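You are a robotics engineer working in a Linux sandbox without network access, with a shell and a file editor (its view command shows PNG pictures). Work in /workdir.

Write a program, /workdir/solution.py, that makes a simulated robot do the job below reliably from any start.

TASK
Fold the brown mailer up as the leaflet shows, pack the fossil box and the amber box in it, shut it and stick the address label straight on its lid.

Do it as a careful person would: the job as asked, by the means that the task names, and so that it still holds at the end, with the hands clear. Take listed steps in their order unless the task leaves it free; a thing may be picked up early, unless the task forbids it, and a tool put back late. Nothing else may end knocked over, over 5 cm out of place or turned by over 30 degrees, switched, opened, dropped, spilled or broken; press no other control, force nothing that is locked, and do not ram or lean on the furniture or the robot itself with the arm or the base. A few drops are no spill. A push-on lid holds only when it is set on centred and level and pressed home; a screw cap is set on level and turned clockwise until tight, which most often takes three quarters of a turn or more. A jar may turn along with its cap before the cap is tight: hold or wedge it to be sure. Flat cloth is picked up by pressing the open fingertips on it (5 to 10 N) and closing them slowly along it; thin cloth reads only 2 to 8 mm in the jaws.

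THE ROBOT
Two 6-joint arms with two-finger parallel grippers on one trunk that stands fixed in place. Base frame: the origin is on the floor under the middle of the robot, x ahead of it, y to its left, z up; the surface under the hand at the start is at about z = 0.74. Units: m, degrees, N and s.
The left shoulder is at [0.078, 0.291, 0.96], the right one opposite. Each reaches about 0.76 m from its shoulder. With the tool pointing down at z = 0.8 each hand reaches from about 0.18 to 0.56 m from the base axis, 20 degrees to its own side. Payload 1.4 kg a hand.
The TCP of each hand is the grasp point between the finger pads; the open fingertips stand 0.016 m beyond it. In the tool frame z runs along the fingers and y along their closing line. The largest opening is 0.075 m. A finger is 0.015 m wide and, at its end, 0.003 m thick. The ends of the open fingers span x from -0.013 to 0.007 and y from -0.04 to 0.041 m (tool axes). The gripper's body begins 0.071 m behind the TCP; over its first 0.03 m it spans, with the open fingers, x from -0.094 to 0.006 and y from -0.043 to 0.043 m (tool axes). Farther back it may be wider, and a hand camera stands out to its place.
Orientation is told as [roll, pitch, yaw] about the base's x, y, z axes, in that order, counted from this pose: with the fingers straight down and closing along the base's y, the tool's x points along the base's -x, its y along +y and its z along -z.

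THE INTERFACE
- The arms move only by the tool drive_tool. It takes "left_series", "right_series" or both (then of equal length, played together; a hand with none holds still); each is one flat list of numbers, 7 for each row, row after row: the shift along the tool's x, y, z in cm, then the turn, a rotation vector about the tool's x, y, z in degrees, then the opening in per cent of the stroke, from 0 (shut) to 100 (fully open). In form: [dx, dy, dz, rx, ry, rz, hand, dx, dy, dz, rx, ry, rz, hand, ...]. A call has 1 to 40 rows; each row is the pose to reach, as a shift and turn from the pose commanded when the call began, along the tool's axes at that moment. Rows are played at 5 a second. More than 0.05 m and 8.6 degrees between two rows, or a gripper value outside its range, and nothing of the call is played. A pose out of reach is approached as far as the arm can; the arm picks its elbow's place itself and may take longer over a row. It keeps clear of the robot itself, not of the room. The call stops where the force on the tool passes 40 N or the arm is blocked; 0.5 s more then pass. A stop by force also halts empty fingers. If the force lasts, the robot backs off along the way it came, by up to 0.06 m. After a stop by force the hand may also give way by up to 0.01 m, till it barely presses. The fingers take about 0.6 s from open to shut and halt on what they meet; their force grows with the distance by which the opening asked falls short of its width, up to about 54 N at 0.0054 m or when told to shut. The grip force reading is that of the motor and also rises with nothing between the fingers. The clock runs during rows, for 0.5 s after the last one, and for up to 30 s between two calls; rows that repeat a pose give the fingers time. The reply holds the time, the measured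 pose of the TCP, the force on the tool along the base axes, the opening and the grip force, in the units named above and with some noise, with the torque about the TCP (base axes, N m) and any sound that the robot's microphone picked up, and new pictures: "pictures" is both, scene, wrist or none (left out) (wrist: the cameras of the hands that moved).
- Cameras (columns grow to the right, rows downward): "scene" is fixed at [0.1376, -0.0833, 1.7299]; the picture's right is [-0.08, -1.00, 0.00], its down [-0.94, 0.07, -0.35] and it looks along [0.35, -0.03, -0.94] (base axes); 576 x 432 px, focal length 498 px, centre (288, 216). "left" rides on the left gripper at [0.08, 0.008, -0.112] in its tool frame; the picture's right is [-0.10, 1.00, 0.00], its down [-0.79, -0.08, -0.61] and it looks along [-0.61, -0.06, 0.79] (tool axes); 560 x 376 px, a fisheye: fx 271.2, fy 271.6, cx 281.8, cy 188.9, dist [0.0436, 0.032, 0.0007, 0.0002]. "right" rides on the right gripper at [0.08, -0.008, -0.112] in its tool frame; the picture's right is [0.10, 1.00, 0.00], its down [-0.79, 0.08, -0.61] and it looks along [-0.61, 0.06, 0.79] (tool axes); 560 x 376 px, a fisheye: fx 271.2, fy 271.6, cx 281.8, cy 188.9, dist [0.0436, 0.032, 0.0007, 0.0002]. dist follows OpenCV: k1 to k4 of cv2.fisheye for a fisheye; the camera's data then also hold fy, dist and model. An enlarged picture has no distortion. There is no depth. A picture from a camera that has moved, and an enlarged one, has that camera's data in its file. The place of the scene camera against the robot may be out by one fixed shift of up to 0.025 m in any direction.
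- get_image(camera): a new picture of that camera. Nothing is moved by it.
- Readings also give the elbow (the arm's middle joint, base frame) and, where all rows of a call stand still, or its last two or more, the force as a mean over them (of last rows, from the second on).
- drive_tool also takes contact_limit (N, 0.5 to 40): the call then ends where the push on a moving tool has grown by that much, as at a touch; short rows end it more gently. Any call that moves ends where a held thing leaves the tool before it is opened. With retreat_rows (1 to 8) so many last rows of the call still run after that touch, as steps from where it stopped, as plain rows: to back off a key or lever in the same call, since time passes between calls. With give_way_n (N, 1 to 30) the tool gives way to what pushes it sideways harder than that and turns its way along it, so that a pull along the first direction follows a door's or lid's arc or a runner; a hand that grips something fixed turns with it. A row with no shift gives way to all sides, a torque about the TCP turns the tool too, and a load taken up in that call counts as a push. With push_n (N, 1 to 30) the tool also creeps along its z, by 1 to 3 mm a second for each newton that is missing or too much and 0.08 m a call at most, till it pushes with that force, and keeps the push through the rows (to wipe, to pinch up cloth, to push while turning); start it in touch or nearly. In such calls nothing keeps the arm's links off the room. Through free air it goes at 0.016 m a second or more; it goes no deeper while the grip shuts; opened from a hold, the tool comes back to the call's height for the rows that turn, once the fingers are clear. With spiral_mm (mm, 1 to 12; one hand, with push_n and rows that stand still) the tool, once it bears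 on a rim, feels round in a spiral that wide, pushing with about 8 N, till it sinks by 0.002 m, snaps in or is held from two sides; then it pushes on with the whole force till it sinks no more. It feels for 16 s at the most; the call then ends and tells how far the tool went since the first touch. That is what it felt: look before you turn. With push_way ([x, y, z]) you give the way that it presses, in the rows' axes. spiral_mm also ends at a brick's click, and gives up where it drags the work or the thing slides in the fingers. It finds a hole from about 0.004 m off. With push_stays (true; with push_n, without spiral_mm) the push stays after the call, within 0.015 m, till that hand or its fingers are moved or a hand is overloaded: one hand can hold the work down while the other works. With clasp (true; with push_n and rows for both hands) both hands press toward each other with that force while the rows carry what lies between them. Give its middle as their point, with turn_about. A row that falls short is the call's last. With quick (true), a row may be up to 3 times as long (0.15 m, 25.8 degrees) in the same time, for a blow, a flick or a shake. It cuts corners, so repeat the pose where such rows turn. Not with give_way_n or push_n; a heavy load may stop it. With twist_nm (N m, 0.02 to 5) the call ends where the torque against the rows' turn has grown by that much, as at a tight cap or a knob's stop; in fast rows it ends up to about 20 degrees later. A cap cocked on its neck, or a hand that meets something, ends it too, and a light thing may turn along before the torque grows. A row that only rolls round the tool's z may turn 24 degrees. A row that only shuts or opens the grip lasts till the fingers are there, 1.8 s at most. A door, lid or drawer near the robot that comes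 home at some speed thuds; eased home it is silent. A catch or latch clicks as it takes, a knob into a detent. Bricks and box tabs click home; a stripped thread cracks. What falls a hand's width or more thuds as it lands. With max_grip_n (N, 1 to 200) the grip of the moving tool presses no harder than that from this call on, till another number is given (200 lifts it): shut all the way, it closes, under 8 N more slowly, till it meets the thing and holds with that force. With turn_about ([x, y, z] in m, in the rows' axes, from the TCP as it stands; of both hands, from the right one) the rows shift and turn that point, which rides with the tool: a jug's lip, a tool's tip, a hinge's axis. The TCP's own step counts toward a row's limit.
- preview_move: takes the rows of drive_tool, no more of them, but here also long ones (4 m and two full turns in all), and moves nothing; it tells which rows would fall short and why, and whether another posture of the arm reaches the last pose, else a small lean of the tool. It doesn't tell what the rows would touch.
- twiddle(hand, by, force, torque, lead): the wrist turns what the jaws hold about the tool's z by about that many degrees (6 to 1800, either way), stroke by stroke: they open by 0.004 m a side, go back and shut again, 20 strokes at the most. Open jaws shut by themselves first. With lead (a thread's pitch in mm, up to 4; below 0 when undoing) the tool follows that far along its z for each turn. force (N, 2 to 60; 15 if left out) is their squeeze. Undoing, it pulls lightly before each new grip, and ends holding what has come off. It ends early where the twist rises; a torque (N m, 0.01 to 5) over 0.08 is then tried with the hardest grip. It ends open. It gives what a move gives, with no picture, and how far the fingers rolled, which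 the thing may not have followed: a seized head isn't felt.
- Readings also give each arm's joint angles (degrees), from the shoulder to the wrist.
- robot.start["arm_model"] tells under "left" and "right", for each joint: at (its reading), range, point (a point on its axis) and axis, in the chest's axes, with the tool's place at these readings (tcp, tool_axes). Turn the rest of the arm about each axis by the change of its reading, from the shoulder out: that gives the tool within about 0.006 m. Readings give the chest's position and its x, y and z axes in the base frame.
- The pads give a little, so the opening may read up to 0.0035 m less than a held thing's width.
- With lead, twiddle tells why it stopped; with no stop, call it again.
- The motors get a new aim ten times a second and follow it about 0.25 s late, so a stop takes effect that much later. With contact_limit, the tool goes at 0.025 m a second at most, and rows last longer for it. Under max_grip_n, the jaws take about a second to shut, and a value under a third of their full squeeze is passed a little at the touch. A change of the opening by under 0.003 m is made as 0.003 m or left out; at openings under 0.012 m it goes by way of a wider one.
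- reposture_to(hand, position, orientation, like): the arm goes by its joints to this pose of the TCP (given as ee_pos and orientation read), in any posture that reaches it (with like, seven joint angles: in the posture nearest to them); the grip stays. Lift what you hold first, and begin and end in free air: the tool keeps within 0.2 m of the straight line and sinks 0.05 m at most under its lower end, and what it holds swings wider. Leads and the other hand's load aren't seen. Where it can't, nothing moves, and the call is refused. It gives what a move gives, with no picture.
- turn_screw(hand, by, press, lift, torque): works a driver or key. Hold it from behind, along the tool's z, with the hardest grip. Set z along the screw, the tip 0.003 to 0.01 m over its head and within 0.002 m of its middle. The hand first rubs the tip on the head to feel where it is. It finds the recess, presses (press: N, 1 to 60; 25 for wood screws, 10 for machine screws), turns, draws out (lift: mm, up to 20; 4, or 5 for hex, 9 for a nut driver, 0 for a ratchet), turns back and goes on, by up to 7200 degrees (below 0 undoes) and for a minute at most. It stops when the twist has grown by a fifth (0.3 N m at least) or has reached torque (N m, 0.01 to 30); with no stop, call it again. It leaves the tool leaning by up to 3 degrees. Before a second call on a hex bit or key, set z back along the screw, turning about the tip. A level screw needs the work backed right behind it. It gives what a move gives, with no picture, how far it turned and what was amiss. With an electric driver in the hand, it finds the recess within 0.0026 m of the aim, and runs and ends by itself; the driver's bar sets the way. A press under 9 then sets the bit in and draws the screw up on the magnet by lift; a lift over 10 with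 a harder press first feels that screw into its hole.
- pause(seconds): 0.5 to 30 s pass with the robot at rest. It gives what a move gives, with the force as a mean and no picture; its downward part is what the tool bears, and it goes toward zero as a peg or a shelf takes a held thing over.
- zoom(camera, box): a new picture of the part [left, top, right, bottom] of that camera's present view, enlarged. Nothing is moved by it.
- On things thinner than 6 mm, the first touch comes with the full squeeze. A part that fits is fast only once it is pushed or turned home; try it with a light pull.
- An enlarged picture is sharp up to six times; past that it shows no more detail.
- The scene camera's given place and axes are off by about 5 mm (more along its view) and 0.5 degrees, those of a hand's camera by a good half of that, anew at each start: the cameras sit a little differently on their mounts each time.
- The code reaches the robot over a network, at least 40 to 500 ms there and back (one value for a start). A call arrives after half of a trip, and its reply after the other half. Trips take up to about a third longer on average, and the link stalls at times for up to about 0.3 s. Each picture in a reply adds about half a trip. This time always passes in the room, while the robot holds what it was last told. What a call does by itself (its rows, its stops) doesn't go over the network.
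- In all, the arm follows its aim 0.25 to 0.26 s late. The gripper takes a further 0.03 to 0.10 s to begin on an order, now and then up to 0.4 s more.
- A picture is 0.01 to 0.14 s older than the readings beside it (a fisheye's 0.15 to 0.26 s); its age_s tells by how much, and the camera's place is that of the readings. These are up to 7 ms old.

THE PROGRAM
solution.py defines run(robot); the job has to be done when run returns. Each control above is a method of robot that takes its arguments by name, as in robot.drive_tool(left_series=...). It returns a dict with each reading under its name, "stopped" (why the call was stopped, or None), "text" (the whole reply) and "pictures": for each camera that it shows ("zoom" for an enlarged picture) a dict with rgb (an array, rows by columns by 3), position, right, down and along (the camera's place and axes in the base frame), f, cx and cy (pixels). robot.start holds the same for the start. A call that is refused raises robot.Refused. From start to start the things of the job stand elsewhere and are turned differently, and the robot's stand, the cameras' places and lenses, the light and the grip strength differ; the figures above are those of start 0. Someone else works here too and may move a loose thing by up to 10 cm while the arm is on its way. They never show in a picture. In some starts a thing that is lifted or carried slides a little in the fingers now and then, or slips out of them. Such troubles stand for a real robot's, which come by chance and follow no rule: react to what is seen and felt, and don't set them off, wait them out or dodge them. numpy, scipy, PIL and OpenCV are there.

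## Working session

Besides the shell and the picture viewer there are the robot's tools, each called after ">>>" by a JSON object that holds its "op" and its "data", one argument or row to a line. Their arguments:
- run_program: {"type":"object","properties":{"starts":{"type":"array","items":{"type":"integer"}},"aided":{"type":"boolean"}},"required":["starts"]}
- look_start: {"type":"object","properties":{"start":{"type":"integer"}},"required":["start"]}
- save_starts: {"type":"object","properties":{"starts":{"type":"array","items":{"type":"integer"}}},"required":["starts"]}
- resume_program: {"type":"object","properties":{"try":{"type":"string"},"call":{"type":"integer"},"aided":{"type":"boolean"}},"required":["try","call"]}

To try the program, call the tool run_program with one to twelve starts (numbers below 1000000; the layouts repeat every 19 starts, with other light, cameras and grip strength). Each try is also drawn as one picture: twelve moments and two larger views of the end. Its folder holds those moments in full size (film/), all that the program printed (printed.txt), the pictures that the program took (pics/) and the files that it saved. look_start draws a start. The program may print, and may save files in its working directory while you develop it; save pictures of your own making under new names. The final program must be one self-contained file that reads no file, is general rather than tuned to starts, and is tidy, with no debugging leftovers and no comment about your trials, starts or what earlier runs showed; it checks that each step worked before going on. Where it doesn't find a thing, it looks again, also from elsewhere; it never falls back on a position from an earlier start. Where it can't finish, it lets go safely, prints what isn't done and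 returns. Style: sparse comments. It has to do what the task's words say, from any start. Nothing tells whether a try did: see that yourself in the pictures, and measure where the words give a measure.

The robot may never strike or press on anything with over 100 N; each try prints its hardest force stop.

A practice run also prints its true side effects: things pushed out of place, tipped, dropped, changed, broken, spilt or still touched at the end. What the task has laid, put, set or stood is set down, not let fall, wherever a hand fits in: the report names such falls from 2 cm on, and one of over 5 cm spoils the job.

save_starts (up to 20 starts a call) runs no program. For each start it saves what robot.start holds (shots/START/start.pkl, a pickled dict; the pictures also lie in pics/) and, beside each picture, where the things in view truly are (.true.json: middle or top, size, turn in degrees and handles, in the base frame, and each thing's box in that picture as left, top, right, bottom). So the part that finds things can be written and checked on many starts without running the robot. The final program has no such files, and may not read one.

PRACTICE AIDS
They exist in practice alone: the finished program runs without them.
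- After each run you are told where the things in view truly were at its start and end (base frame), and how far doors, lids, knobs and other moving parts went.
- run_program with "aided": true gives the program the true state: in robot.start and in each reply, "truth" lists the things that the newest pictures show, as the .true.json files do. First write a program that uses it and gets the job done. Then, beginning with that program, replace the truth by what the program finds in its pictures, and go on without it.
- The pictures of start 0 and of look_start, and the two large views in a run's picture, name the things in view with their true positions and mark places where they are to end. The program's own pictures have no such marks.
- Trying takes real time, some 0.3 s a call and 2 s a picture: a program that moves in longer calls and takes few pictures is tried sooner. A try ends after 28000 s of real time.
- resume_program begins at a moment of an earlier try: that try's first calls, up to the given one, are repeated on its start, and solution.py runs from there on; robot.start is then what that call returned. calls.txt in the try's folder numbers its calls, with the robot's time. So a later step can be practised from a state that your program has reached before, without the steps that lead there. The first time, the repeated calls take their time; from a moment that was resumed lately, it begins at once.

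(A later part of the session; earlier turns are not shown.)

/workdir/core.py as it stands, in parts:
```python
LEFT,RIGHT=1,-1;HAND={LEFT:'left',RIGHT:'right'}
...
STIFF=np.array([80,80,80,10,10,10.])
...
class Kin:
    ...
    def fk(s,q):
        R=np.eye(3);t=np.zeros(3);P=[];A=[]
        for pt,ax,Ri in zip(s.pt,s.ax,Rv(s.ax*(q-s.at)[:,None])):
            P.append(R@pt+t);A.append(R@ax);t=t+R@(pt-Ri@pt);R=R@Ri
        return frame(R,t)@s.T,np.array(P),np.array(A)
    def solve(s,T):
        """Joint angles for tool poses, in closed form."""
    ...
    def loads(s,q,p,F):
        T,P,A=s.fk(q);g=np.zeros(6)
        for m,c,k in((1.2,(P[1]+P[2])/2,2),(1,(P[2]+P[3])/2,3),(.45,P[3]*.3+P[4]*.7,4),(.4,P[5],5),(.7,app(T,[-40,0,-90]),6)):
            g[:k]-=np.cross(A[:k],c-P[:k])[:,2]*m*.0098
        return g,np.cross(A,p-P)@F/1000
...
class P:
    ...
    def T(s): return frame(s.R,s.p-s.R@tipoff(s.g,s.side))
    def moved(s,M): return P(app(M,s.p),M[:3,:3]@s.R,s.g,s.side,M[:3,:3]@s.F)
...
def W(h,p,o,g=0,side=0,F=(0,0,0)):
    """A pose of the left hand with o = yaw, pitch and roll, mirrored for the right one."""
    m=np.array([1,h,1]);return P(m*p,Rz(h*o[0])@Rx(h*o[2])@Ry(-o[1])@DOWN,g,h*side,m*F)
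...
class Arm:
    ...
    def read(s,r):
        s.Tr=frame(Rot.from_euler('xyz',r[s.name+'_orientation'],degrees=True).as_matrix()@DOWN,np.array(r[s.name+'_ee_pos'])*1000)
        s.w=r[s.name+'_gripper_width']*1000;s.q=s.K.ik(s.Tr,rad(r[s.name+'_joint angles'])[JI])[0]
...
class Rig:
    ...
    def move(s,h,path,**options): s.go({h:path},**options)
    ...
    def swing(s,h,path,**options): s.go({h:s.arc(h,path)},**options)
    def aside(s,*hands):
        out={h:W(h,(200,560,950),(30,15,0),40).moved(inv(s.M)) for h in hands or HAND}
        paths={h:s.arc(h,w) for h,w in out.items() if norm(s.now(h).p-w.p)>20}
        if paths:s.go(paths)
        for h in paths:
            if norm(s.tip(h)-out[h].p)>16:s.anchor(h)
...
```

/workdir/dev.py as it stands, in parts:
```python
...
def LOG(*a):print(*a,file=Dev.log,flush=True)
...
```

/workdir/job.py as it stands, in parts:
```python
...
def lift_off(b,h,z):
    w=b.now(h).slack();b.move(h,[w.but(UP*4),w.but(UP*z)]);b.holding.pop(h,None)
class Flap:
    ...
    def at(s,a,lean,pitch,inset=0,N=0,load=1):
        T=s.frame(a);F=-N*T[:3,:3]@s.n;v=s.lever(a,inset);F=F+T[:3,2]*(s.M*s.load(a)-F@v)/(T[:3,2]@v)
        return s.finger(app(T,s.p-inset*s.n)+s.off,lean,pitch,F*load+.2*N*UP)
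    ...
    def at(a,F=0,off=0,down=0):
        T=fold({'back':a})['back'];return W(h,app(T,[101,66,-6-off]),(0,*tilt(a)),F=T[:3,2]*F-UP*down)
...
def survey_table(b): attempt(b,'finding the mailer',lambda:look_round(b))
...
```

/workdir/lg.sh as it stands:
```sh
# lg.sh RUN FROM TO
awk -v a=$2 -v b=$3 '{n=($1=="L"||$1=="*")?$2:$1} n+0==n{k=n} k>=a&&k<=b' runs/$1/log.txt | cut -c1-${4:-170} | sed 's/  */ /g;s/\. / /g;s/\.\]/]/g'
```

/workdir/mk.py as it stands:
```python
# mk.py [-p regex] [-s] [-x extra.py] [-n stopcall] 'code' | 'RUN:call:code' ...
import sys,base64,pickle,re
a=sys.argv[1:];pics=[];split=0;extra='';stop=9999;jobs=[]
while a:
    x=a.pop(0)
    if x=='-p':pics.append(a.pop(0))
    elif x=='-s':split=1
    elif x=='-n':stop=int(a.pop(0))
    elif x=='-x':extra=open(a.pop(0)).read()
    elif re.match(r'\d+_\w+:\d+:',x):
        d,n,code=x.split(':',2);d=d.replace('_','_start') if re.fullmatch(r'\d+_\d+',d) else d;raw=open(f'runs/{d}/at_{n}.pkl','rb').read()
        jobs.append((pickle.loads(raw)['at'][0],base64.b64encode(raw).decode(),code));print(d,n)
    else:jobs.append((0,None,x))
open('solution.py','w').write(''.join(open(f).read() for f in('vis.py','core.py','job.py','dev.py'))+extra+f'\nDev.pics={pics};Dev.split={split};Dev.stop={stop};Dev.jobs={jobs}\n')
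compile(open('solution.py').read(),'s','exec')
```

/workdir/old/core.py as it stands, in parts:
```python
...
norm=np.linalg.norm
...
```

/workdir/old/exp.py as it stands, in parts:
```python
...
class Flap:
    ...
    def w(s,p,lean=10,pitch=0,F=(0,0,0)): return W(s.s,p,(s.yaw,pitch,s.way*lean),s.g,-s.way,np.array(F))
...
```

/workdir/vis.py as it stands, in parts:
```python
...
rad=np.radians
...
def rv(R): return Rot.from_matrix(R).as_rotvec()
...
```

```bash
cd /workdir; grep -E "^\*" runs/087_start1/log.txt | sed 's/  */ /g' | cut -c1-200
```

```text
* 11 finding the mailer ok [395. 2. -35.] 
* one
* call rows 3 shift [22.3 40.7 58.9] rot [ 4.1 7.3 10.4] force [1.2, -0.9, 9.4] None
* call rows 3 shift [18.1 35.9 53.6] rot [3.2 6.3 9.5] force [1.8, -0.2, 14.8] None
* call rows 5 shift [17.5 34.8 46. 50.2 51.9] rot [3.2 6.3 8.4 9.1 9.5] force [0.4, -1.4, 2.5] stopped in row 5 (right hand): the arm was blocked (hand on something outside); the commanded pose is now
* T stopped in row 5 (right hand): the arm was blocked (hand on something outside); the commanded pose is now the measured one
* fives
* call rows 5 shift [15.5 31.1 41.3 45.1 46.5] rot [2.6 5.3 7.1 7.8 8. ] force [-0.3, -0.8, 8.0] None
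* call rows 5 shift [13.6 27.1 35.9 39.2 40.6] rot [2.4 4.7 6.3 6.9 7.1] force [-0.5, -0.6, 13.5] None
* call rows 5 shift [13.3 26.6 35.1 38.4 39.7] rot [2.4 4.7 6.3 6.9 7.1] force [2.6, 0.5, 18.1] None
* call rows 5 shift [13. 26. 34.3 37.5 38.8] rot [2.4 4.8 6.3 6.9 7.1] force [-0.2, -0.6, 0.9] stopped in row 5 (right hand): the arm was blocked (hand on something outside); the commanded pose is now
* T stopped in row 5 (right hand): the arm was blocked (hand on something outside); the commanded pose is now the measured one
* twos
* call rows 3 shift [11.8 16.3 18.1] rot [1.8 2.6 2.8] force [0.0, -1.5, 5.8] None
* call rows 3 shift [13.2 18.4 20.3] rot [2.5 3.5 3.8] force [-1.3, -2.5, 8.6] None
* call rows 3 shift [10.6 14.7 16.3] rot [1.8 2.6 2.8] force [0.0, -2.3, 10.3] None
* call rows 3 shift [10.5 14.6 16.2] rot [1.8 2.6 2.8] force [0.9, -0.4, 11.9] None
* call rows 3 shift [10.5 14.5 16.1] rot [1.8 2.6 2.8] force [1.4, -2.2, 14.5] None
* call rows 3 shift [10.4 14.3 15.9] rot [1.8 2.6 2.8] force [1.6, -2.6, 17.3] None
* call rows 3 shift [10.3 14.2 15.8] rot [1.9 2.6 2.8] force [2.2, -2.0, 17.4] None
* call rows 3 shift [10.2 14.1 15.6] rot [1.8 2.5 2.8] force [1.9, -2.0, 20.7] None
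* call rows 3 shift [10.1 13.9 15.5] rot [1.8 2.5 2.8] force [0.2, -0.4, 0.6] stopped in row 3 (right hand): the arm was blocked (hand on something outside); the commanded pose is now the measured one
* T stopped in row 3 (right hand): the arm was blocked (hand on something outside); the commanded pose is now the measured one
* jump
* call rows 5 shift [18.8 37.8 48.8 53. 54.6] rot [3.3 6.6 8.5 9.2 9.4] force [-0.4, -2.3, 11.2] None
* call rows 3 shift [19. 37.6 56.1] rot [ 3.3 6.6 10. ] force [1.5, -1.2, 16.0] None
* call rows 5 shift [18.3 36.4 48. 52.5 54.3] rot [ 3.3 6.6 8.8 9.6 10. ] force [-1.0, -0.9, 1.7] stopped in row 5 (right hand): the arm was blocked (hand on something outside); the commanded pose is 
* T stopped in row 5 (right hand): the arm was blocked (hand on something outside); the commanded pose is now the measured one
* ALL DONE 55 92.4
* truth 
```

```bash
cd /workdir && cat dry.py | head -40; cat > tmp/L2.py <<'E'
import pickle,glob,sys
exec(''.join(open('/workdir/'+f).read() for f in('vis.py','core.py','job.py')))
np.set_printoptions(precision=1,suppress=True,linewidth=200)
def load(run,n):
    d=pickle.load(open(f'/workdir/runs/{run}/at_{n}.pkl','rb'));mk=lambda c,v:(lambda o:(vars(o).update(v),o)[1])(c.__new__(c));b=mk(Rig,d);b.r=None;b.eye=mk(Cam,d['eye']);b.A={h:mk(Arm,v) for h,v in d['A'].items()}
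    for h,k in ARM.items():a=b.A[h];a.K=mk(Kin,a.K);a.goal=mk(P,a.goal);a.x=b.x[k:k+30]
    return b
E
python3 - <<'E'
exec(open('/workdir/tmp/L2.py').read())
b=load('082_start0',11)
for h,pl,F in((RIGHT,(450,80,-18),17),(RIGHT,(426,101,-14),20),(LEFT,(429,-21,8),20),(LEFT,(441,-18,14),20),(LEFT,(420,39,-10),20),(LEFT,(357,-17,9),32),(RIGHT,(450,60,0),20)):
    b.x[:3]=pl[0],pl[1],rad(pl[2]);w=W(h,[-3,50,3],(-90,38,0),42,0,(-3*F/20,0,-F)).moved(b.M);K=b.A[h].K;q=K.solve(w.T());g,t=K.loads(q,w.p,w.F);T=K.fk(q+t/STIFF)[0]
    print(h,pl,F,np.degrees(t/STIFF),t,norm(T[:3,3]-w.T()[:3,3]).round(),np.degrees(norm(rv(T[:3,:3].T@w.R))).round(1),np.degrees(q))
E
```

```text
# offline run of the steps with ideal arms: arm-arm gap on commanded poses, card clearance
from scipy.spatial import cKDTree
OUT=np.array([(4,16),(-6,16),(-9,14.4),(-17,5.6),(-28,-10),(-60,-28),(-95,-40),(-95,-55),(4,-55),(4,16)],float)
_f=np.vstack([densify(OUT,6),[(x,z) for x in range(-92,4,10) for z in range(-52,16,10) if cv2.pointPolygonTest(OUT.astype('f4'),(x,z),False)>0]])
def boxpts(x,y,z,st=12):
    G=np.stack(np.meshgrid(*[np.linspace(a,b,int(abs(b-a)/st)+2) for a,b in(x,y,z)]),-1).reshape(-1,3)
    return G[np.any([(G[:,i]==v) for i,r in enumerate((x,y,z)) for v in r],0)]
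BODY=np.vstack([boxpts((-94,6),(-43,43),(-101,-55))]);MOTOR=boxpts((-76,-12),(-32,32),(-131,-101))
CAMERA=np.vstack([boxpts((0,75),(-6,6),(-122,-108)),boxpts((72,98),(-22,22),(-128,-100))])
def hand_cloud(g):
    F=np.vstack([np.c_[_f[:,0],s*(g/2+t*(3+(16-_f[:,1])*.3)),_f[:,1]] for s in(1,-1) for t in(0,1)])
    return {'tip':F[F[:,2]>4],'fing':F[F[:,2]<=4],'body':BODY,'motor':MOTOR,'cam':CAMERA}
def arm_cloud(K,T,g):
    q=K.solve(T);_,Pt,A=K.fk(q);o={k:(app(T,v),0) for k,v in hand_cloud(g).items()}
    c=app(T,[-44,0,-166]);o['w5']=(densify([c+A[4]*45,c-A[4]*20],8),32);o['w6']=(densify([app(T,[-44,0,-131]),c],8),32);o['w4']=(densify([Pt[3]+A[3]*20,Pt[3]-A[3]*20],8),35);o['l4']=(densify([Pt[3],Pt[4]],8),30)
    o['fore']=(densify([Pt[2],Pt[3]],12),40);return o
def arm_gap(a,b):
    best=(999,)
    for k,(p,r) in a.items():
        t=cKDTree(p)
        for j,(q,u) in b.items():
            d,i=t.query(q,distance_upper_bound=best[0]+r+u+1);m=d.argmin()
            if d[m]-r-u<best[0]:best=(d[m]-r-u,k,j,unit(p[i[m]]-q[m]))
    return best
class Dry(Rig):
    def __init__(s,b):
        vars(s).update(vars(b));s.rec=[];s.r=type('R',(),dict(Refused=KeyError,pause=lambda **k:0))
    def play(s,rows,**k):
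        f=sys._getframe(1)
        while f.f_code.co_name in('move','swing','go','<lambda>','play'):f=f.f_back
        for i in range(len(next(iter(rows.values())))):
            for h,R in rows.items():s.A[h].cmd,s.A[h].goal=R[i]
            s.rec.append((f.f_code.co_name+'<'+f.f_back.f_code.co_name,list(rows),[(s.A[h].cmd,s.A[h].goal.g) for h in HAND],s.now(next(iter(rows))).p,[s.A[h].goal for h in HAND]))
        for h in rows:a=s.A[h];a.q=a.qd;a.Tr=a.K.fk(a.q)[0];a.w=a.goal.g or 3
    def look(s,*a):return 1
    survey=check_pinch=look
    def report(s,limit=75):
        worst={}
        for tag,hands,cmd,p,goals in s.rec:
            if norm(cmd[0][0][:3,3]-cmd[1][0][:3,3])>400:continue
-1 (450, 80, -18) 17 [ 0.8  6.   4.  12.1  1.4  0.6] [1.1 8.4 5.5 2.1 0.3 0.1] 126.0 22.4 [ 36.6  45.2 101.2   1.1  69.1 -29.2]
-1 (426, 101, -14) 20 [ 0.9  7.1  4.6 14.2  1.8  0.7] [1.3 9.9 6.5 2.5 0.3 0.1] 147.0 26.2 [ 39.8  45.1 101.3   1.3  68.7 -30. ]
1 (429, -21, 8) 20 [ 0.7  6.5  4.4 12.3  4.4  0.7] [1.  9.  6.1 2.2 0.8 0.1] 128.0 23.9 [ 29.1  40.5 109.2   5.   60.6 -46.2]
1 (441, -18, 14) 20 [ 0.8  6.5  4.4 13.1  3.4  0.7] [1.1 9.1 6.1 2.3 0.6 0.1] 133.0 24.6 [ 29.2  40.1 110.6   1.2  63.3 -40. ]
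1 (420, 39, -10) 20 [0.3 6.1 3.9 6.7 8.2 0.7] [0.4 8.5 5.5 1.2 1.4 0.1] 101.0 19.0 [ 19.4  43.7 101.   28.1  52.6 -78.2]
1 (357, -17, 9) 32 [ 1.1  9.   6.4 21.1  5.3  1.2] [ 1.5 12.5  8.9  3.7  0.9  0.2] 188.0 37.3 [ 34.7  31.1 128.5  -7.9  63.6 -39.5]
-1 (450, 60, 0) 20 [ 0.7  7.1  4.6 11.3  5.3  0.7] [ 0.9 10.   6.4  2.   0.9  0.1] 134.0 24.0 [ 30.8  49.5  90.9  17.8  58.1 -52.9]
```

```bash
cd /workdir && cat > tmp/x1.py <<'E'
def exp(b):
    survey_table(b);b.aside()
    class R2:
        def __getattr__(s,k):return getattr(r0,k)
        def drive_tool(s,**a):R2.out=r0.drive_tool(**a);return R2.out
    r0=b.r;b.r=R2()
    for h,pl,pitch in((RIGHT,(450,80,-18),38),(RIGHT,(450,80,-18),28),(RIGHT,(400,80,-18),38),(RIGHT,(400,0,-18),38),(RIGHT,(450,0,10),38),(RIGHT,(350,0,0),38),(LEFT,(450,-80,18),38),(LEFT,(400,0,18),38),(LEFT,(450,0,-10),38),(LEFT,(450,-80,18),15)):
        b.aside(-h);b.x[:3]=pl[0],pl[1],rad(pl[2]);at=lambda z,F=(0,0,0):W(h,[-3,50,3+z],(-90,pitch,0),42,0,F);a=b.A[h]
        b.swing(h,at(40));b.move(h,at(17));b.move(h,at(2),step=6)
        try:
            for F in(8,12,14,16,18,20,22,24,26,28,30,32):
                b.move(h,at(0,[0,0,-F]));last=F,(a.cmd[:3,3]-a.Tr[:3,3]).round(),norm(a.cmd[:3,3]-a.Tr[:3,3]).round(),np.degrees(norm(rv(a.cmd[:3,:3].T@a.Tr[:3,:3]))).round(),np.degrees(a.K.solve(a.cmd)-a.q),np.degrees(a.q).round(),R2.out[a.name+'_force']
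        except Trouble as t:LOG('*',h,pl,pitch,str(t)[28:50],*last)
        else:LOG('*',h,pl,pitch,'none',*last)
        lift_off(b,h,60)
E
python3 mk.py -x tmp/x1.py 'exp(b)'
```

```text
(no output)
```

>>> {"op": "run_program", "data": {
  "starts": [1]
}}

```text
start 1: the program ran to its end; ended at 265 s after 177 calls; force stops 0; side effects: none; picture: runs/088_start1/film.png
truly, at the start (base frame, m): brown mailer middle [0.402, 0.004, 0.741], turned -125.0 degrees; fossil box middle [0.434, 0.348, 0.753], turned 109.0 degrees; brown mailer inside top [0.405, 0.002, 0.743], turned -125.0 degrees; amber box middle [0.525, 0.379, 0.753], turned 109.0 degrees; address label middle [0.468, -0.306, 0.815], turned -56.0 degrees; label feeder middle [0.506, -0.281, 0.777], turned -56.0 degrees; brown mailer right inner wall middle [0.298, -0.143, 0.741], turned to 0.0 degrees (shut 90.0, open 0.0); brown mailer right wall top middle [0.317, -0.117, 0.741], turned to 0.0 degrees (shut 90.0, open 0.0); swap tray middle [0.48, 0.363, 0.746], turned 109.0 degrees; brown mailer right back ear middle [0.408, -0.13, 0.741], turned to 0.0 degrees (shut 90.0, open 0.0); brown mailer right lid wing middle [0.482, -0.17, 0.741], turned to 0.0 degrees (shut 90.0, open 0.0); brown mailer right outer wall middle [0.336, -0.09, 0.741], turned to -0.0 degrees (shut 90.0, open 0.0); yellow t-shirt middle [0.656, -0.475, 0.785], its own corners (two of the hem, then the upper outer ends) [[0.654, -0.538, 0.747], [0.651, -0.486, 0.746], [0.752, -0.419, 0.746], [0.573, -0.524, 0.746]], the middle of its top edge [0.68, -0.422, 0.761], 16% lying open; washing trug middle [0.66, -0.477, 0.775], turned -90.0 degrees; brown mailer right front ear middle [0.274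, -0.035, 0.741], turned to -0.0 degrees (shut 90.0, open 0.0)
truly, at the end (base frame, m): brown mailer middle [0.409, 0.008, 0.741], turned -126.0 degrees; fossil box middle [0.434, 0.348, 0.753], turned 109.0 degrees; brown mailer inside top [0.412, 0.005, 0.743], turned -126.0 degrees; amber box middle [0.525, 0.379, 0.753], turned 109.0 degrees; address label middle [0.468, -0.306, 0.815], turned -56.0 degrees; brown mailer back wall middle [0.477, -0.041, 0.741], turned to -0.0 degrees (shut 90.0, open 0.0); brown mailer right back ear middle [0.414, -0.127, 0.742], turned to 0.0 degrees (shut 90.0, open 0.0); brown mailer right outer wall middle [0.342, -0.086, 0.742], turned to 0.0 degrees (shut 90.0, open 0.0); brown mailer lid middle [0.543, -0.089, 0.741], turned to 0.0 degrees (shut 90.0, open 0.0); brown mailer left back ear middle [0.537, 0.046, 0.742], turned to 0.0 degrees (shut 90.0, open 0.0); brown mailer front wall middle [0.341, 0.056, 0.742], turned to 0.0 degrees (shut 90.0, open 0.0); brown mailer left outer wall middle [0.476, 0.102, 0.742], turned to 0.0 degrees (shut 90.0, open 0.0); brown mailer right wall top middle [0.322, -0.113, 0.742], turned to 0.0 degrees (shut 90.0, open 0.0); brown mailer right lid wing middle [0.488, -0.167, 0.742], turned to 0.0 degrees (shut 90.0, open 0.0); brown mailer right front ear middle [0.28, -0.031, 0.742], turned to 0.0 degrees (shut 90.0, open 0.0); brown mailer left lid wing middle [0.6, -0.011, 0.742], turned to 0.0 degrees (shut 90.0, open 0.0)
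truly, parts that move: brown mailer right inner wall turns from 90 (shut) to 0 (open) degrees: 0 at the start, 0 to 0 on the way, -0 at the end; brown mailer right wall top turns from 90 (shut) to 0 (open) degrees: 0 at the start, 0 to 0 on the way, 0 at the end; brown mailer right back ear turns from 90 (shut) to 0 (open) degrees: 0 at the start, 0 to 0 on the way, 0 at the end; brown mailer right lid wing turns from 90 (shut) to 0 (open) degrees: 0 at the start, 0 to 0 on the way, 0 at the end; brown mailer right outer wall turns from 90 (shut) to 0 (open) degrees: -0 at the start, -0 to -0 on the way, 0 at the end; brown mailer right front ear turns from 90 (shut) to 0 (open) degrees: -0 at the start, -0 to -0 on the way, 0 at the end; brown mailer left front ear turns from 90 (shut) to 0 (open) degrees: -0 at the start, -0 to -0 on the way, 0 at the end; brown mailer left wall top turns from 90 (shut) to 0 (open) degrees: 0 at the start, 0 to 0 on the way, -0 at the end
```

```bash
cd /workdir; grep -E "^\*" runs/088_start1/log.txt | sed 's/  */ /g' | cut -c1-200
```

```text
* 11 finding the mailer ok [395. 3. -35.] 
* -1 (450, 80, -18) 38 ): the arm was blocked 20 [-86. -85. -90.] 151.0 26.0 [-0.1 8.1 4.6 12.7 4.9 -0.2] [ 38. 45. 100. 0. 69. -29.] [0.1, -0.1, 22.9]
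* -1 (450, 80, -18) 28 ): the arm was blocked 26 [-92. -91. -90.] 158.0 26.0 [ 0. 9.5 5.7 11. 3.7 -0.2] [ 40. 50. 88. 18. 75. -30.] [2.6, 1.4, 26.6]
* -1 (400, 80, -18) 38 ): the arm was blocked 20 [-80. -89. -81.] 145.0 26.0 [ 0. 7.8 4.3 13.1 4.6 0.3] [ 42. 39. 113. -7. 71. -25.] [0.0, 0.4, 24.5]
* -1 (400, 0, -18) 38 ): the arm was blocked 30 [-118. -104. -75.] 174.0 33.0 [-0.4 9.1 5.7 17.1 9. -0.6] [ 31. 33. 125. -9. 65. -35.] [0.0, 2.9, 30.9]
* -1 (450, 0, 10) 38 ): the arm was blocked 26 [-72. -64. -86.] 129.0 18.0 [-2.1 9.5 5.3 3.3 4.9 -1.4] [ 25. 51. 87. 33. 60. -73.] [0.4, 7.6, 31.2]
* -1 (350, 0, 0) 38 none 32 [-94. -99. -68.] 153.0 30.0 [-0.1 9.2 5.4 12.5 12.1 0. ] [ 32. 32. 126. 1. 58. -52.] [-0.1, -0.2, 34.6]
* 1 (450, -80, 18) 38 : the arm was blocked 18 [-78. 76. -85.] 138.0 23.0 [ 0. 7.5 4.3 11.1 4.4 -0.3] [ 37. 45. 101. -0. 69. -27.] [-0.1, 0.1, 22.6]
* 1 (400, 0, 18) 38 : the arm was blocked 30 [-119. 105. -75.] 176.0 33.0 [-0.4 9.1 5.8 17.3 9.1 -0.4] [ 31. 33. 125. -10. 66. -33.] [2.1, -1.7, 31.6]
* 1 (450, 0, -10) 38 : the arm was blocked 30 [-84. 80. -94.] 149.0 25.0 [-0.3 10. 5.4 5.8 13.8 -0.2] [ 23. 51. 88. 30. 54. -73.] [0.9, -2.7, 30.8]
* 1 (450, -80, 18) 15 : the arm was blocked 28 [-72. 67. -92.] 135.0 20.0 [ 0.1 10.1 5.3 4.4 0.6 0.3] [ 42. 59. 68. 38. 82. -28.] [3.5, -1.7, 28.9]
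* ALL DONE 176 264.7
* truth 
```

```bash
cd /workdir; for s in 0 3 9 17; do echo == $s; n=$(grep "press_down<raise_front" runs/082_start$s/log.txt | tail -1 | awk '{print $1}'); bash lg.sh 082_start$s $n $((n+18)) 150 | grep -v "^ TEXT" | cut -c1-130; done
```

```text
== 0
 166 press_down<raise_front l [-3 50 3] err [ 0.8 -0.2 4.4] F [ -2.4 -1.3 -22.5] w 42.9
 167 under<raise_front r [-123 -56 87] err [-1.9 1.6 -1.3] F [-0.2 -0.7 1.1] w 30.1
 L 168 right 98/0.67 [425 -20 7] err [-1.3 5.2 0.3] tip [1.9 1 1.2] front=16(15) back=81(78) lid=-3(0) earBL=-10(-9) earBR=-10
 169 under<raise_front r [-123 -56 45] err [-1.7 0.6 -1.6] F [-0.5 -0.7 1.6] w 30.1
 L 170 right 136/0.76 [425 -20 7] err [-0.9 5 0.3] tip [-0.6 -0.2 -0 ] front=16(15) back=82(78) lid=-3(0) earBL=-9(-9) earBR=-10
 171 under<raise_front r [-122 -56 23] err [-0.7 -1.3 -1.6] F [-0.8 -0.3 1.7] w 30.1
 172 under<raise_front r [-122 -56 7] err [ 0.5 -0.6 -0.6] F [-0.8 -0.3 1.4] w 30.1
 173 under<raise_front r [-106 -56 7] err [1.3 0.9 0.4] F [ 1 -0.4 2.1] w 30.1
 174 under<raise_front r [-58 -56 42] err [5.9 2.9 2.5] F [ 4.8 -0.5 0.3] w 30.4
 175 raise_front<loud r [-54 -58 9] err [6 1.9 7.9] F [ 5.8 1.1 -6.7] w 6.4
 176 raise_front<loud r [-54 -58 9] err [4.9 1.9 4.8] F [-0 0.4 -4.9] w 3.2
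 180 raise_front<loud l [ -3 191 113] err [-1.3 2.3 -2.2] F [ 0 -0.3 0.6] w 42.9
 182 raise_front<loud r [-54 -58 3] err [ 5 -0 4.1] F [ -0.1 0.7 -22 ] w 2.2
 L 183 scene 226/0.76 [429 -21 8] err [-3 5.6 -0.1] back=81(78) lid=-4(0) earBL=-9 earBR=-10(-9)
* 183 raising the front wall ok [429 -21 8] back=81(78) lid=-4(0) earBL=-9 earBR=-10(-9)
* STAGE 4 call 183 t 484.5 first_side
* 183 moving the mailer ok [429 -21 8] back=81(78) lid=-4(0) earBL=-9 earBR=-10(-9)
== 3
 126 press_down<raise_front l [-3 50 3] err [-2.9 -2.5 2.6] F [ -2.3 -0.2 -21.2] w 42.8
 127 under<raise_front r [-122 -56 88] err [-1.5 0.9 -1.1] F [-0.2 -0.4 0.7] w 30.2
 L 128 right 80/0.60 [437 -19 13] err [-6.3 -0.7 0.5] tip [-0.6 0.6 -0.6] front=17(15) back=83(81) earBL=-9(-10) earBR=-9
 129 under<raise_front r [-122 -56 46] err [-2.4 1.4 -1 ] F [ 0.1 -0.4 0.3] w 30.2
 L 130 right 87/0.53 [436 -18 13] err [-6.6 -0.5 0.4] tip [-0.8 -0.9 -0 ] front=17(15) back=83(81) earBL=-9(-10) earBR=-9
 131 under<raise_front r [-122 -56 24] err [-1.5 1 -0.9] F [-0.2 -0.4 0.8] w 30.2
 132 under<raise_front r [-122 -56 7] err [-1.1 -0.2 -1 ] F [-0.3 -0.2 0.8] w 30.2
 133 under<raise_front r [-105 -56 7] err [-0.1 0 0.3] F [1.9 0.2 0.6] w 30.6
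 134 under<raise_front r [-58 -56 42] err [2.9 1.6 1.6] F [ 5.1 -0.3 0.1] w 30.6
 140 play<raise_front l [-2 50 3] err [-1.1 -4.9 5.2] F [ -2.3 -0.1 -21.7] w 42.8
 142 raise_front<loud r [-54 -58 9] err [ 5.5 -0.5 0.6] F [ 4.8 -0 -2.6] w 5.8
 144 raise_front<loud r [-54 -58 9] err [ 6 -0.1 -1 ] F [-1.1 -0.5 -1.5] w 2.2
== 9
 192 press_down<raise_front r [ -3 -50 3] err [-4 -0.1 2.5] F [ -2.1 1.1 -21.9] w 42.6
 193 under<raise_front l [-122 56 88] err [3.5 1.4 1.2] F [-0.7 -0.2 0.5] w 30.1
 L 194 left 109/0.59 [422 101 -13] err [-17.2 11.2 2 ] tip [ 1.7 -0.9 -1.6] front=16(16) back=83(80) earBL=-5 earBR=-7(-6)
 195 under<raise_front l [-122 56 46] err [ 2.7 -0 1 ] F [-0.7 0.2 0.8] w 30.1
 L 196 left 130/0.65 [422 101 -13] err [-17.5 11.1 2 ] tip [ 0.1 0.8 -0.6] front=16(16) back=83(80) earBL=-5 earBR=-7(-6)
 197 under<raise_front l [-122 56 24] err [2.6 0.8 0.1] F [-1.5 0.4 2.5] w 30.1
 198 under<raise_front l [-122 56 7] err [ 1 -0.9 -0 ] F [-0.9 0.6 1.8] w 30.1
 199 under<raise_front l [-105 56 7] err [ 1.7 -0.6 2.1] F [ 2.6 -0.4 -1.4] w 30.1
 200 under<raise_front l [-58 56 42] err [ 4.4 -0.9 2.3] F [ 5 0.1 -0.4] w 30.4
 201 raise_front<loud l [-54 58 9] err [ 7 -0.8 2.6] F [ 4.8 0.1 -3.5] w 7.0
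 202 raise_front<loud l [-54 58 9] err [ 5.1 -0.5 0.4] F [-0.7 0.3 -2.5] w 2.9
 206 raise_front<loud r [ -1 -192 113] err [1 0.3 2.2] F [ 0.1 0.6 -1.1] w 42.6
 208 raise_front<loud l [-54 58 3] err [ 6.9 -1 2.6] F [ -0.6 0.1 -20.5] w 2.9
 L 209 scene 202/0.75 [426 101 -14] err [-18.8 11.2 1.7] back=82(80) earBL=-5(-6) earBR=-7
* 209 raising the front wall ok [426 101 -14] back=82(80) earBL=-5(-6) earBR=-7
* STAGE 4 call 209 t 520.0 first_side
 plan back_ear {'h': -1} [426.2 101.2 -14.3] 24 [390 140 12] [19.2 30.6] 0.8
== 17
 154 press_down<raise_front l [-3 50 3] err [-0.4 1.9 4.8] F [ -2.2 -1.3 -22.8] w 43.0
 155 under<raise_front r [-123 -56 86] err [-0.9 -0.8 -1.4] F [-0 -0.2 0.6] w 30.1
 L 156 right 111/0.72 [419 42 -11] err [ 0.5 -1.1 0 ] tip [-1.7 -0.7 -0.3] front=15(14) back=81(76) lid=-4(0) earBL=-9(-8) earBR=-
 157 under<raise_front r [-123 -56 44] err [-1.5 0.1 -0.6] F [ 0.3 -0 0 ] w 30.1
 L 158 right 135/0.78 [418 41 -11] err [ 0.5 -1.6 0.1] tip [-0.9 -0.1 -0.7] front=15(14) back=81(76) lid=-4(0) earBL=-9(-8) earBR=
 159 under<raise_front r [-123 -56 22] err [-2.1 0.1 -0.7] F [ 0.5 0 -0.1] w 30.1
 160 under<raise_front r [-123 -56 7] err [-1.4 0.5 -0.3] F [ 0.3 -0.1 -0 ] w 30.1
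 161 under<raise_front r [-106 -56 7] err [-1.1 4.5 2.7] F [ 2.2 -0.1 0.2] w 30.1
 162 under<raise_front r [-58 -56 42] err [5 6 4.2] F [ 4.9 -0.9 0.3] w 30.4
 163 raise_front<loud r [-54 -58 9] err [5.1 7.9 7 ] F [ 5.3 -0.5 -4.1] w 6.3
 164 raise_front<loud r [-54 -58 9] err [3.4 5.8 0.9] F [-0.8 -2.2 -0.5] w 3.2
 167 raise_front<loud l [ -3 191 113] err [-2.4 -0.8 -1.9] F [0.2 0.3 0.7] w 43.0
 170 raise_front<loud r [-54 -58 3] err [2.6 4.7 3.9] F [ -0 -0.2 -21 ] w 2.8
 L 171 scene 161/0.61 [420 39 -10] err [-2 0.3 -0.1] back=80(77) lid=-3(0) earBL=-9 earBR=-9(-8)
* 171 raising the front wall ok [420 39 -10] back=80(77) lid=-3(0) earBL=-9 earBR=-9(-8)
* STAGE 4 call 171 t 451.1 first_side
* 171 moving the mailer ok [420 39 -10] back=80(77) lid=-3(0) earBL=-9 earBR=-9(-8)
```

```bash
cd /workdir && for s in 3 9 17 0 14 16; do echo == $s; grep -A60 -E "^\* [0-9]+ folding in the .* front ear ok" runs/082_start$s/log.txt | grep -E "flick|under|lift_side|roll_side|lock_side|^ L|^\*" | sed -E 's/  */ /g;s/\. / /g;s/\.\]/]/g;s/ear[BF][LR]=[-0-9]+(\([-0-9]+\))? ?//g;s/back=[-0-9]+(\([-0-9]+\))? ?//;s/lid=[-0-9]+(\([-0-9]+\))? ?//' > tmp/side_$s.txt; done; cut -c1-125 tmp/side_3.txt | head -32; cut -c1-125 tmp/side_9.txt | head -24
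```

```text
== 3
== 9
== 17
== 0
== 14
== 16
* 180 folding in the left front ear ok [442 -17 14] 
 181 flick<loosen l [ -5 216 35] err [ 0.1 -0.4 -0.3] F [-0 0.1 0.3] w 29.5
 L 182 left 169/0.61 [442 -16 14] err [-8.4 0.5 -0 ] tip [-2.4 -1.2 1.9] 
 183 flick<loosen l [ -5 216 12] err [-0.4 -0.6 0.2] F [ 0.1 0.1 -0.1] w 29.5
 184 flick<loosen l [ -5 216 -2] err [ 0.1 -0.7 3.7] F [ 0.4 -0.4 -2.8] w 29.5
 185 flick<loosen l [ -5 207 -2] err [-1.8 0.5 3.5] F [ 0.6 -3.5 -4.9] w 29.9
 186 flick<loosen l [ -7 168 69] err [-0.5 -9 -1.4] F [ 0.1 -0.5 0.1] w 29.5
 187 flick<loosen l [ -7 214 37] err [-1.4 -1.8 1 ] F [ 0.3 0.2 -0.7] w 29.5
 L 188 left 153/0.54 [441 -16 14] err [-8.7 0.6 -0 ] tip [ 0.7 -1.8 0.2] topL=11(6) 
 L 189 scene 210/0.82 [441 -17 14] err [-8.6 0.4 -0 ] topL=11(6) 
 190 under<lift_side l [ -5 218 42] err [1.7 0.4 1.1] F [-0.1 -0.5 -0.7] w 29.5
 L 191 left 169/0.55 [441 -17 14] err [-8.7 0.1 -0 ] tip [-0.9 -0.9 0.2] topL=9(6) 
 192 under<lift_side l [ -5 218 18] err [-0.1 0.2 -0.1] F [-0 -0.1 0.1] w 29.5
 193 under<lift_side l [ -5 218 7] err [-0.2 0.2 -0.1] F [ 0 -0.1 0 ] w 29.5
 194 under<lift_side l [ -5 204 7] err [-1.8 2 -1.5] F [ 0.1 -1 1 ] w 29.5
 195 under<lift_side l [ -5 152 55] err [-0.9 22.1 3.6] F [ 1.9 -5.8 -6.4] w 29.9
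 196 lift_side<close_side l [ -5 153 56] err [-1 14 5.5] F [ 2.8 -4.4 -7 ] w 6.1
 197 lift_side<close_side l [ -5 153 56] err [ 7.1 -0.8 11.8] F [ 2.1 -2.7 -6 ] w 0.0
* TROUBLE 197 rolling the left side wall : the fingers hold 0.0 mm ['<lambda>', 'close_side', 'lift_side']
 L 200 scene 199/0.74 [443 -18 14] err [-7.1 -0.6 -0.4] topL=10 
* END 200 Unfinished('rolling the left side wall') [('fold_side', 792), ('work', 637), ('attempt', 961), ('attempt', 586)]
* truth front=89 
* 246 folding in the right front ear ok [401 137 12] front=90(86) 
 247 flick<loosen r [ -5 -216 35] err [ 0 0.7 -0.1] F [-0 -0.1 0.1] w 29.8
 L 248 right 174/0.62 [402 137 12] err [-17.9 10 1.2] tip [-3.4 1.3 1.4] front=90(86) 
 249 flick<loosen r [ -5 -216 12] err [-0.6 0.7 -0 ] F [ 0.1 -0.1 -0 ] w 29.8
 250 flick<loosen r [ -5 -216 -2] err [-0.6 0.3 3.9] F [ 0.5 0.2 -1.7] w 29.8
 251 flick<loosen r [ -5 -207 -2] err [-2.2 -1 4.1] F [ 0.7 3.4 -4 ] w 30.1
 252 flick<loosen r [ -7 -167 70] err [-1.5 -5 -5 ] F [-0.2 2.9 -0.3] w 29.8
 253 flick<loosen r [ -7 -213 39] err [-3.7 0.5 -2.9] F [ 0.3 -0.2 0.9] w 29.8
 L 254 right 169/0.60 [402 137 12] err [-16.6 11.1 1.2] tip [-0.7 0.7 1 ] front=90(86) topR=17(16) innerR=3(5)
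 L 255 scene 250/0.81 [402 137 12] err [-16.6 11.2 1.2] front=90(86) topR=17(16) innerR=3(5)
 256 under<lift_side r [ -5 -216 51] err [-0.1 0.2 -2.3] F [-0.3 -0.3 1 ] w 29.8
 L 257 right 191/0.62 [402 137 12] err [-16.7 11.2 1.2] tip [-0.2 -0.4 0.7] front=90(86) topR=17(16) innerR=3(5)
 258 under<lift_side r [ -5 -216 29] err [ 0.9 0.2 -0 ] F [-0.2 -0.1 0.2] w 29.8
 259 under<lift_side r [ -5 -216 7] err [-0.7 -0.1 -0.4] F [0.1 0 0.1] w 29.8
 260 under<lift_side r [ -5 -197 7] err [0.8 0.7 0.9] F [-0 0.7 0.4] w 29.8
 261 under<lift_side r [ -5 -150 55] err [ 2.8 -2.8 0.5] F [-0.5 1.7 0.4] w 29.8
 262 lift_side<close_side r [ -5 -153 56] err [ 2 -1.2 -0.3] F [-0.5 0.3 1.7] w 6.4
 263 lift_side<close_side r [ -5 -153 56] err [0.9 1.5 0.7] F [-0.1 -0 1.3] w 2.2
 264 lift_side<close_side r [ -5 -86 103] err [ 1.6 7.3 -3.1] F [-0.6 2.8 1.9] w 2.2
 266 lift_side<close_side r [ -5 -170 122] err [-1.5 0 -2.1] F [-0.1 -0.2 0.6] w 24.0
 267 lift_side<close_side r [ -5 -211 103] err [1.3 0.2 0.2] F [-0.4 -0.2 0.3] w 24.0
 L 268 right 147/0.64 [402 137 12] err [-16.8 10.4 2.2] tip [0.9 1 1 ] front=90(86) outerR=46(47) topR=21(16) innerR=1(3)
 L 269 scene 260/0.84 [402 137 12] err [-16.8 10.4 2.2] front=90(86) outerR=45(47) topR=21(16) innerR=1(3)
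 270 roll_side<close_side r [ -5 -151 57] err [-1 0.1 -0.6] F [0.1 0 0 ] w 44.2
```

```bash
cd /workdir && cut -c1-125 tmp/side_17.txt | grep -v "under<" | head -60; for s in 0 14 16; do grep -B1 -A2 -E "flick<.*" tmp/side_$s.txt | grep -E "^ L .*scene|flick<loosen.*\] err" | awk '/scene/{print} /flick/{a[n++]=$0; if(n%6==4||n%6==5)print}' | cut -c1-125 | grep -v "^--" | head -0; done
```

```text
* 218 folding in the left front ear ok [401 39 -2] front=90(86) 
 219 flick<loosen l [ -5 216 35] err [-2.3 -0.9 -1.1] F [0.2 0.2 0.5] w 29.7
 L 220 left 187/0.68 [402 39 -2] err [-1.3 1.4 0.4] tip [-2.2 -0.6 0.1] front=90(86) 
 221 flick<loosen l [ -5 216 12] err [-0.4 0.5 -0.3] F [ 0 -0.1 0.1] w 29.7
 222 flick<loosen l [ -5 216 -2] err [ 0.3 -0 3.7] F [ 0.4 -0.2 -2.6] w 29.7
 223 flick<loosen l [ -5 207 -2] err [0.2 8.8 3.3] F [ 0.4 -4.9 -4.6] w 30.1
 224 flick<loosen l [ -5 176 70] err [-1 -9.5 -1.6] F [-0 -0.2 -0.2] w 29.7
 225 flick<loosen l [ -5 221 39] err [-1.6 -4 -1 ] F [0.1 0.8 0.7] w 29.7
 L 226 left 178/0.64 [402 39 -2] err [-1.1 1.4 0.4] tip [-0 -0.6 0.4] front=90(86) 
 L 227 scene 203/0.75 [402 39 -2] err [-1 1.5 0.4] front=90(86) 
 228 flick<loosen l [ -5 216 35] err [-0.1 0 0.4] F [ 0.1 -0.1 -0.3] w 29.7
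 L 229 left 178/0.64 [402 39 -2] err [-0.9 1.5 0.4] tip [-0.5 0.2 -0.1] front=90(86) 
 230 flick<loosen l [ -5 216 12] err [0.1 0.2 0.2] F [ 0 -0.1 -0.1] w 29.7
 231 flick<loosen l [ -5 216 -2] err [ 0.2 -1 3.9] F [ 0.5 -0 -2.7] w 29.7
 232 flick<loosen l [ -5 207 -2] err [-0 7.9 3.9] F [ 0.5 -4.7 -5.1] w 30.1
 233 flick<loosen l [ -5 175 70] err [-2 -7.6 -3.2] F [-0.1 -0.6 0.5] w 29.7
 234 flick<loosen l [ -5 221 39] err [-1.5 -3.4 0.4] F [ 0.2 0.6 -0.3] w 29.7
 L 235 left 184/0.65 [402 39 -2] err [-0.9 1.5 0.3] tip [ 0.3 -0.6 0.1] front=90(86) 
 L 236 scene 212/0.77 [402 40 -2] err [-0.8 1.5 0.4] front=90(86) 
 237 flick<loosen l [ -5 216 35] err [-0.4 -1.8 0.3] F [ 0.1 0.3 -0.2] w 29.7
 L 238 left 182/0.66 [402 40 -2] err [-0.8 1.6 0.4] tip [-0.6 0.2 -0.2] front=90(86) 
 239 flick<loosen l [ -5 216 12] err [ 0.3 -0.6 -0.5] F [-0.1 0.1 0.4] w 29.7
 240 flick<loosen l [ -5 216 -2] err [-0.9 -0.5 3.6] F [ 0.6 -0.1 -2.7] w 29.7
 241 flick<loosen l [ -5 207 -2] err [-1.4 1.7 3.6] F [ 0.6 -3.6 -4.8] w 29.7
 242 flick<loosen l [ -6 169 70] err [-0.8 3.5 -1.5] F [-0.1 -3 -1.1] w 29.7
 243 flick<loosen l [ -6 214 39] err [-1.3 -1.6 0.5] F [ 0.2 0.3 -0.4] w 29.7
 L 244 left 182/0.65 [402 40 -2] err [-0.7 1.5 -0.7] tip [ 0.1 -0.2 -0 ] front=90(86) topL=15(15) 
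 L 245 scene 204/0.75 [402 40 -2] err [-0.7 1.5 -0.7] front=90(86) topL=16(15) 
 L 247 left 195/0.63 [402 40 -2] err [-0.7 1.7 -0.6] tip [ 0.1 -0.2 0.7] front=90(86) topL=16(15) 
 252 lift_side<close_side l [ -5 153 56] err [ 4.2 -0.3 3.7] F [ 0.3 -0.5 -0.4] w 6.6
 253 lift_side<close_side l [ -5 153 56] err [ 4.2 -2.5 4.3] F [ 0.3 -0.1 -0.5] w 2.8
 254 lift_side<close_side l [ -5 86 103] err [ 4.3 -11 -1 ] F [-0.9 -2.2 2.2] w 2.8
 256 lift_side<close_side l [ -5 170 122] err [-2 -1.7 0.1] F [ 0.4 0.2 -0.4] w 23.8
 257 lift_side<close_side l [ -5 211 103] err [-0.8 -1.7 -1.4] F [-0.6 0.8 1.2] w 23.8
 L 258 left 156/0.65 [402 40 -2] err [-1.1 2.4 0.4] tip [ 0.2 -0.5 -0.3] front=90(86) outerL=46(47) topL=22(20) 
 L 259 scene 226/0.77 [402 40 -2] err [-1.1 2.3 0.4] front=90(86) outerL=45(47) topL=22(20) 
 260 roll_side<close_side l [ -5 151 58] err [-0.5 0.5 -0.3] F [ 0.3 -0.4 -0.2] w 43.7
 261 roll_side<close_side l [-5 58 68] err [-1.8 -2.4 0.2] F [-0.1 -0.8 -1.9] w 43.7
 267 play<roll_side r [-68 -58 3] err [14.7 6.3 5 ] F [ -2 -1 -18.9] w 2.8
 268 roll_side<close_side l [-5 87 35] err [-0.8 -1.5 1.9] F [ 0.9 -4.6 -4.8] w 21.3
 269 lock_side<close_side l [-5 74 12] err [-2 -1.1 1.8] F [ 1.2 -2.9 -2 ] w 26.6
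 270 lock_side<close_side l [-5 82 14] err [ 0.8 -3.5 1.3] F [ 0.2 0.5 -0.5] w 8.8
 271 lock_side<close_side l [-5 82 14] err [ 1.4 -2.5 0.9] F [-0.1 0.4 0 ] w 9.1
 273 lock_side<close_side l [-5 82 12] err [ 4.2 -3.8 -3.6] F [ 4.2 1.2 -20.5] w 9.1
 274 lock_side<close_side l [-5 82 7] err [ 4.1 -3.5 1 ] F [ 3.1 0.6 -18.8] w 8.4
 276 lock_side<close_side l [-5 82 12] err [ 1.8 -1.1 1.7] F [ 0.1 0 -0.7] w 26.2
 277 lock_side<close_side l [-30 82 84] err [1.1 0.3 1.2] F [ 0.1 -0.2 -0.6] w 26.2
* 278 rolling the left side wall NOT OK [402 40 -2] front=90(86) outerL=45(47) topL=22(20) 
* END 278 Unfinished('rolling the left side wall') [('fold_side', 792), ('work', 637), ('attempt', 961), ('attempt', 586)]
* truth front=85 innerL=101 outerL=90
```

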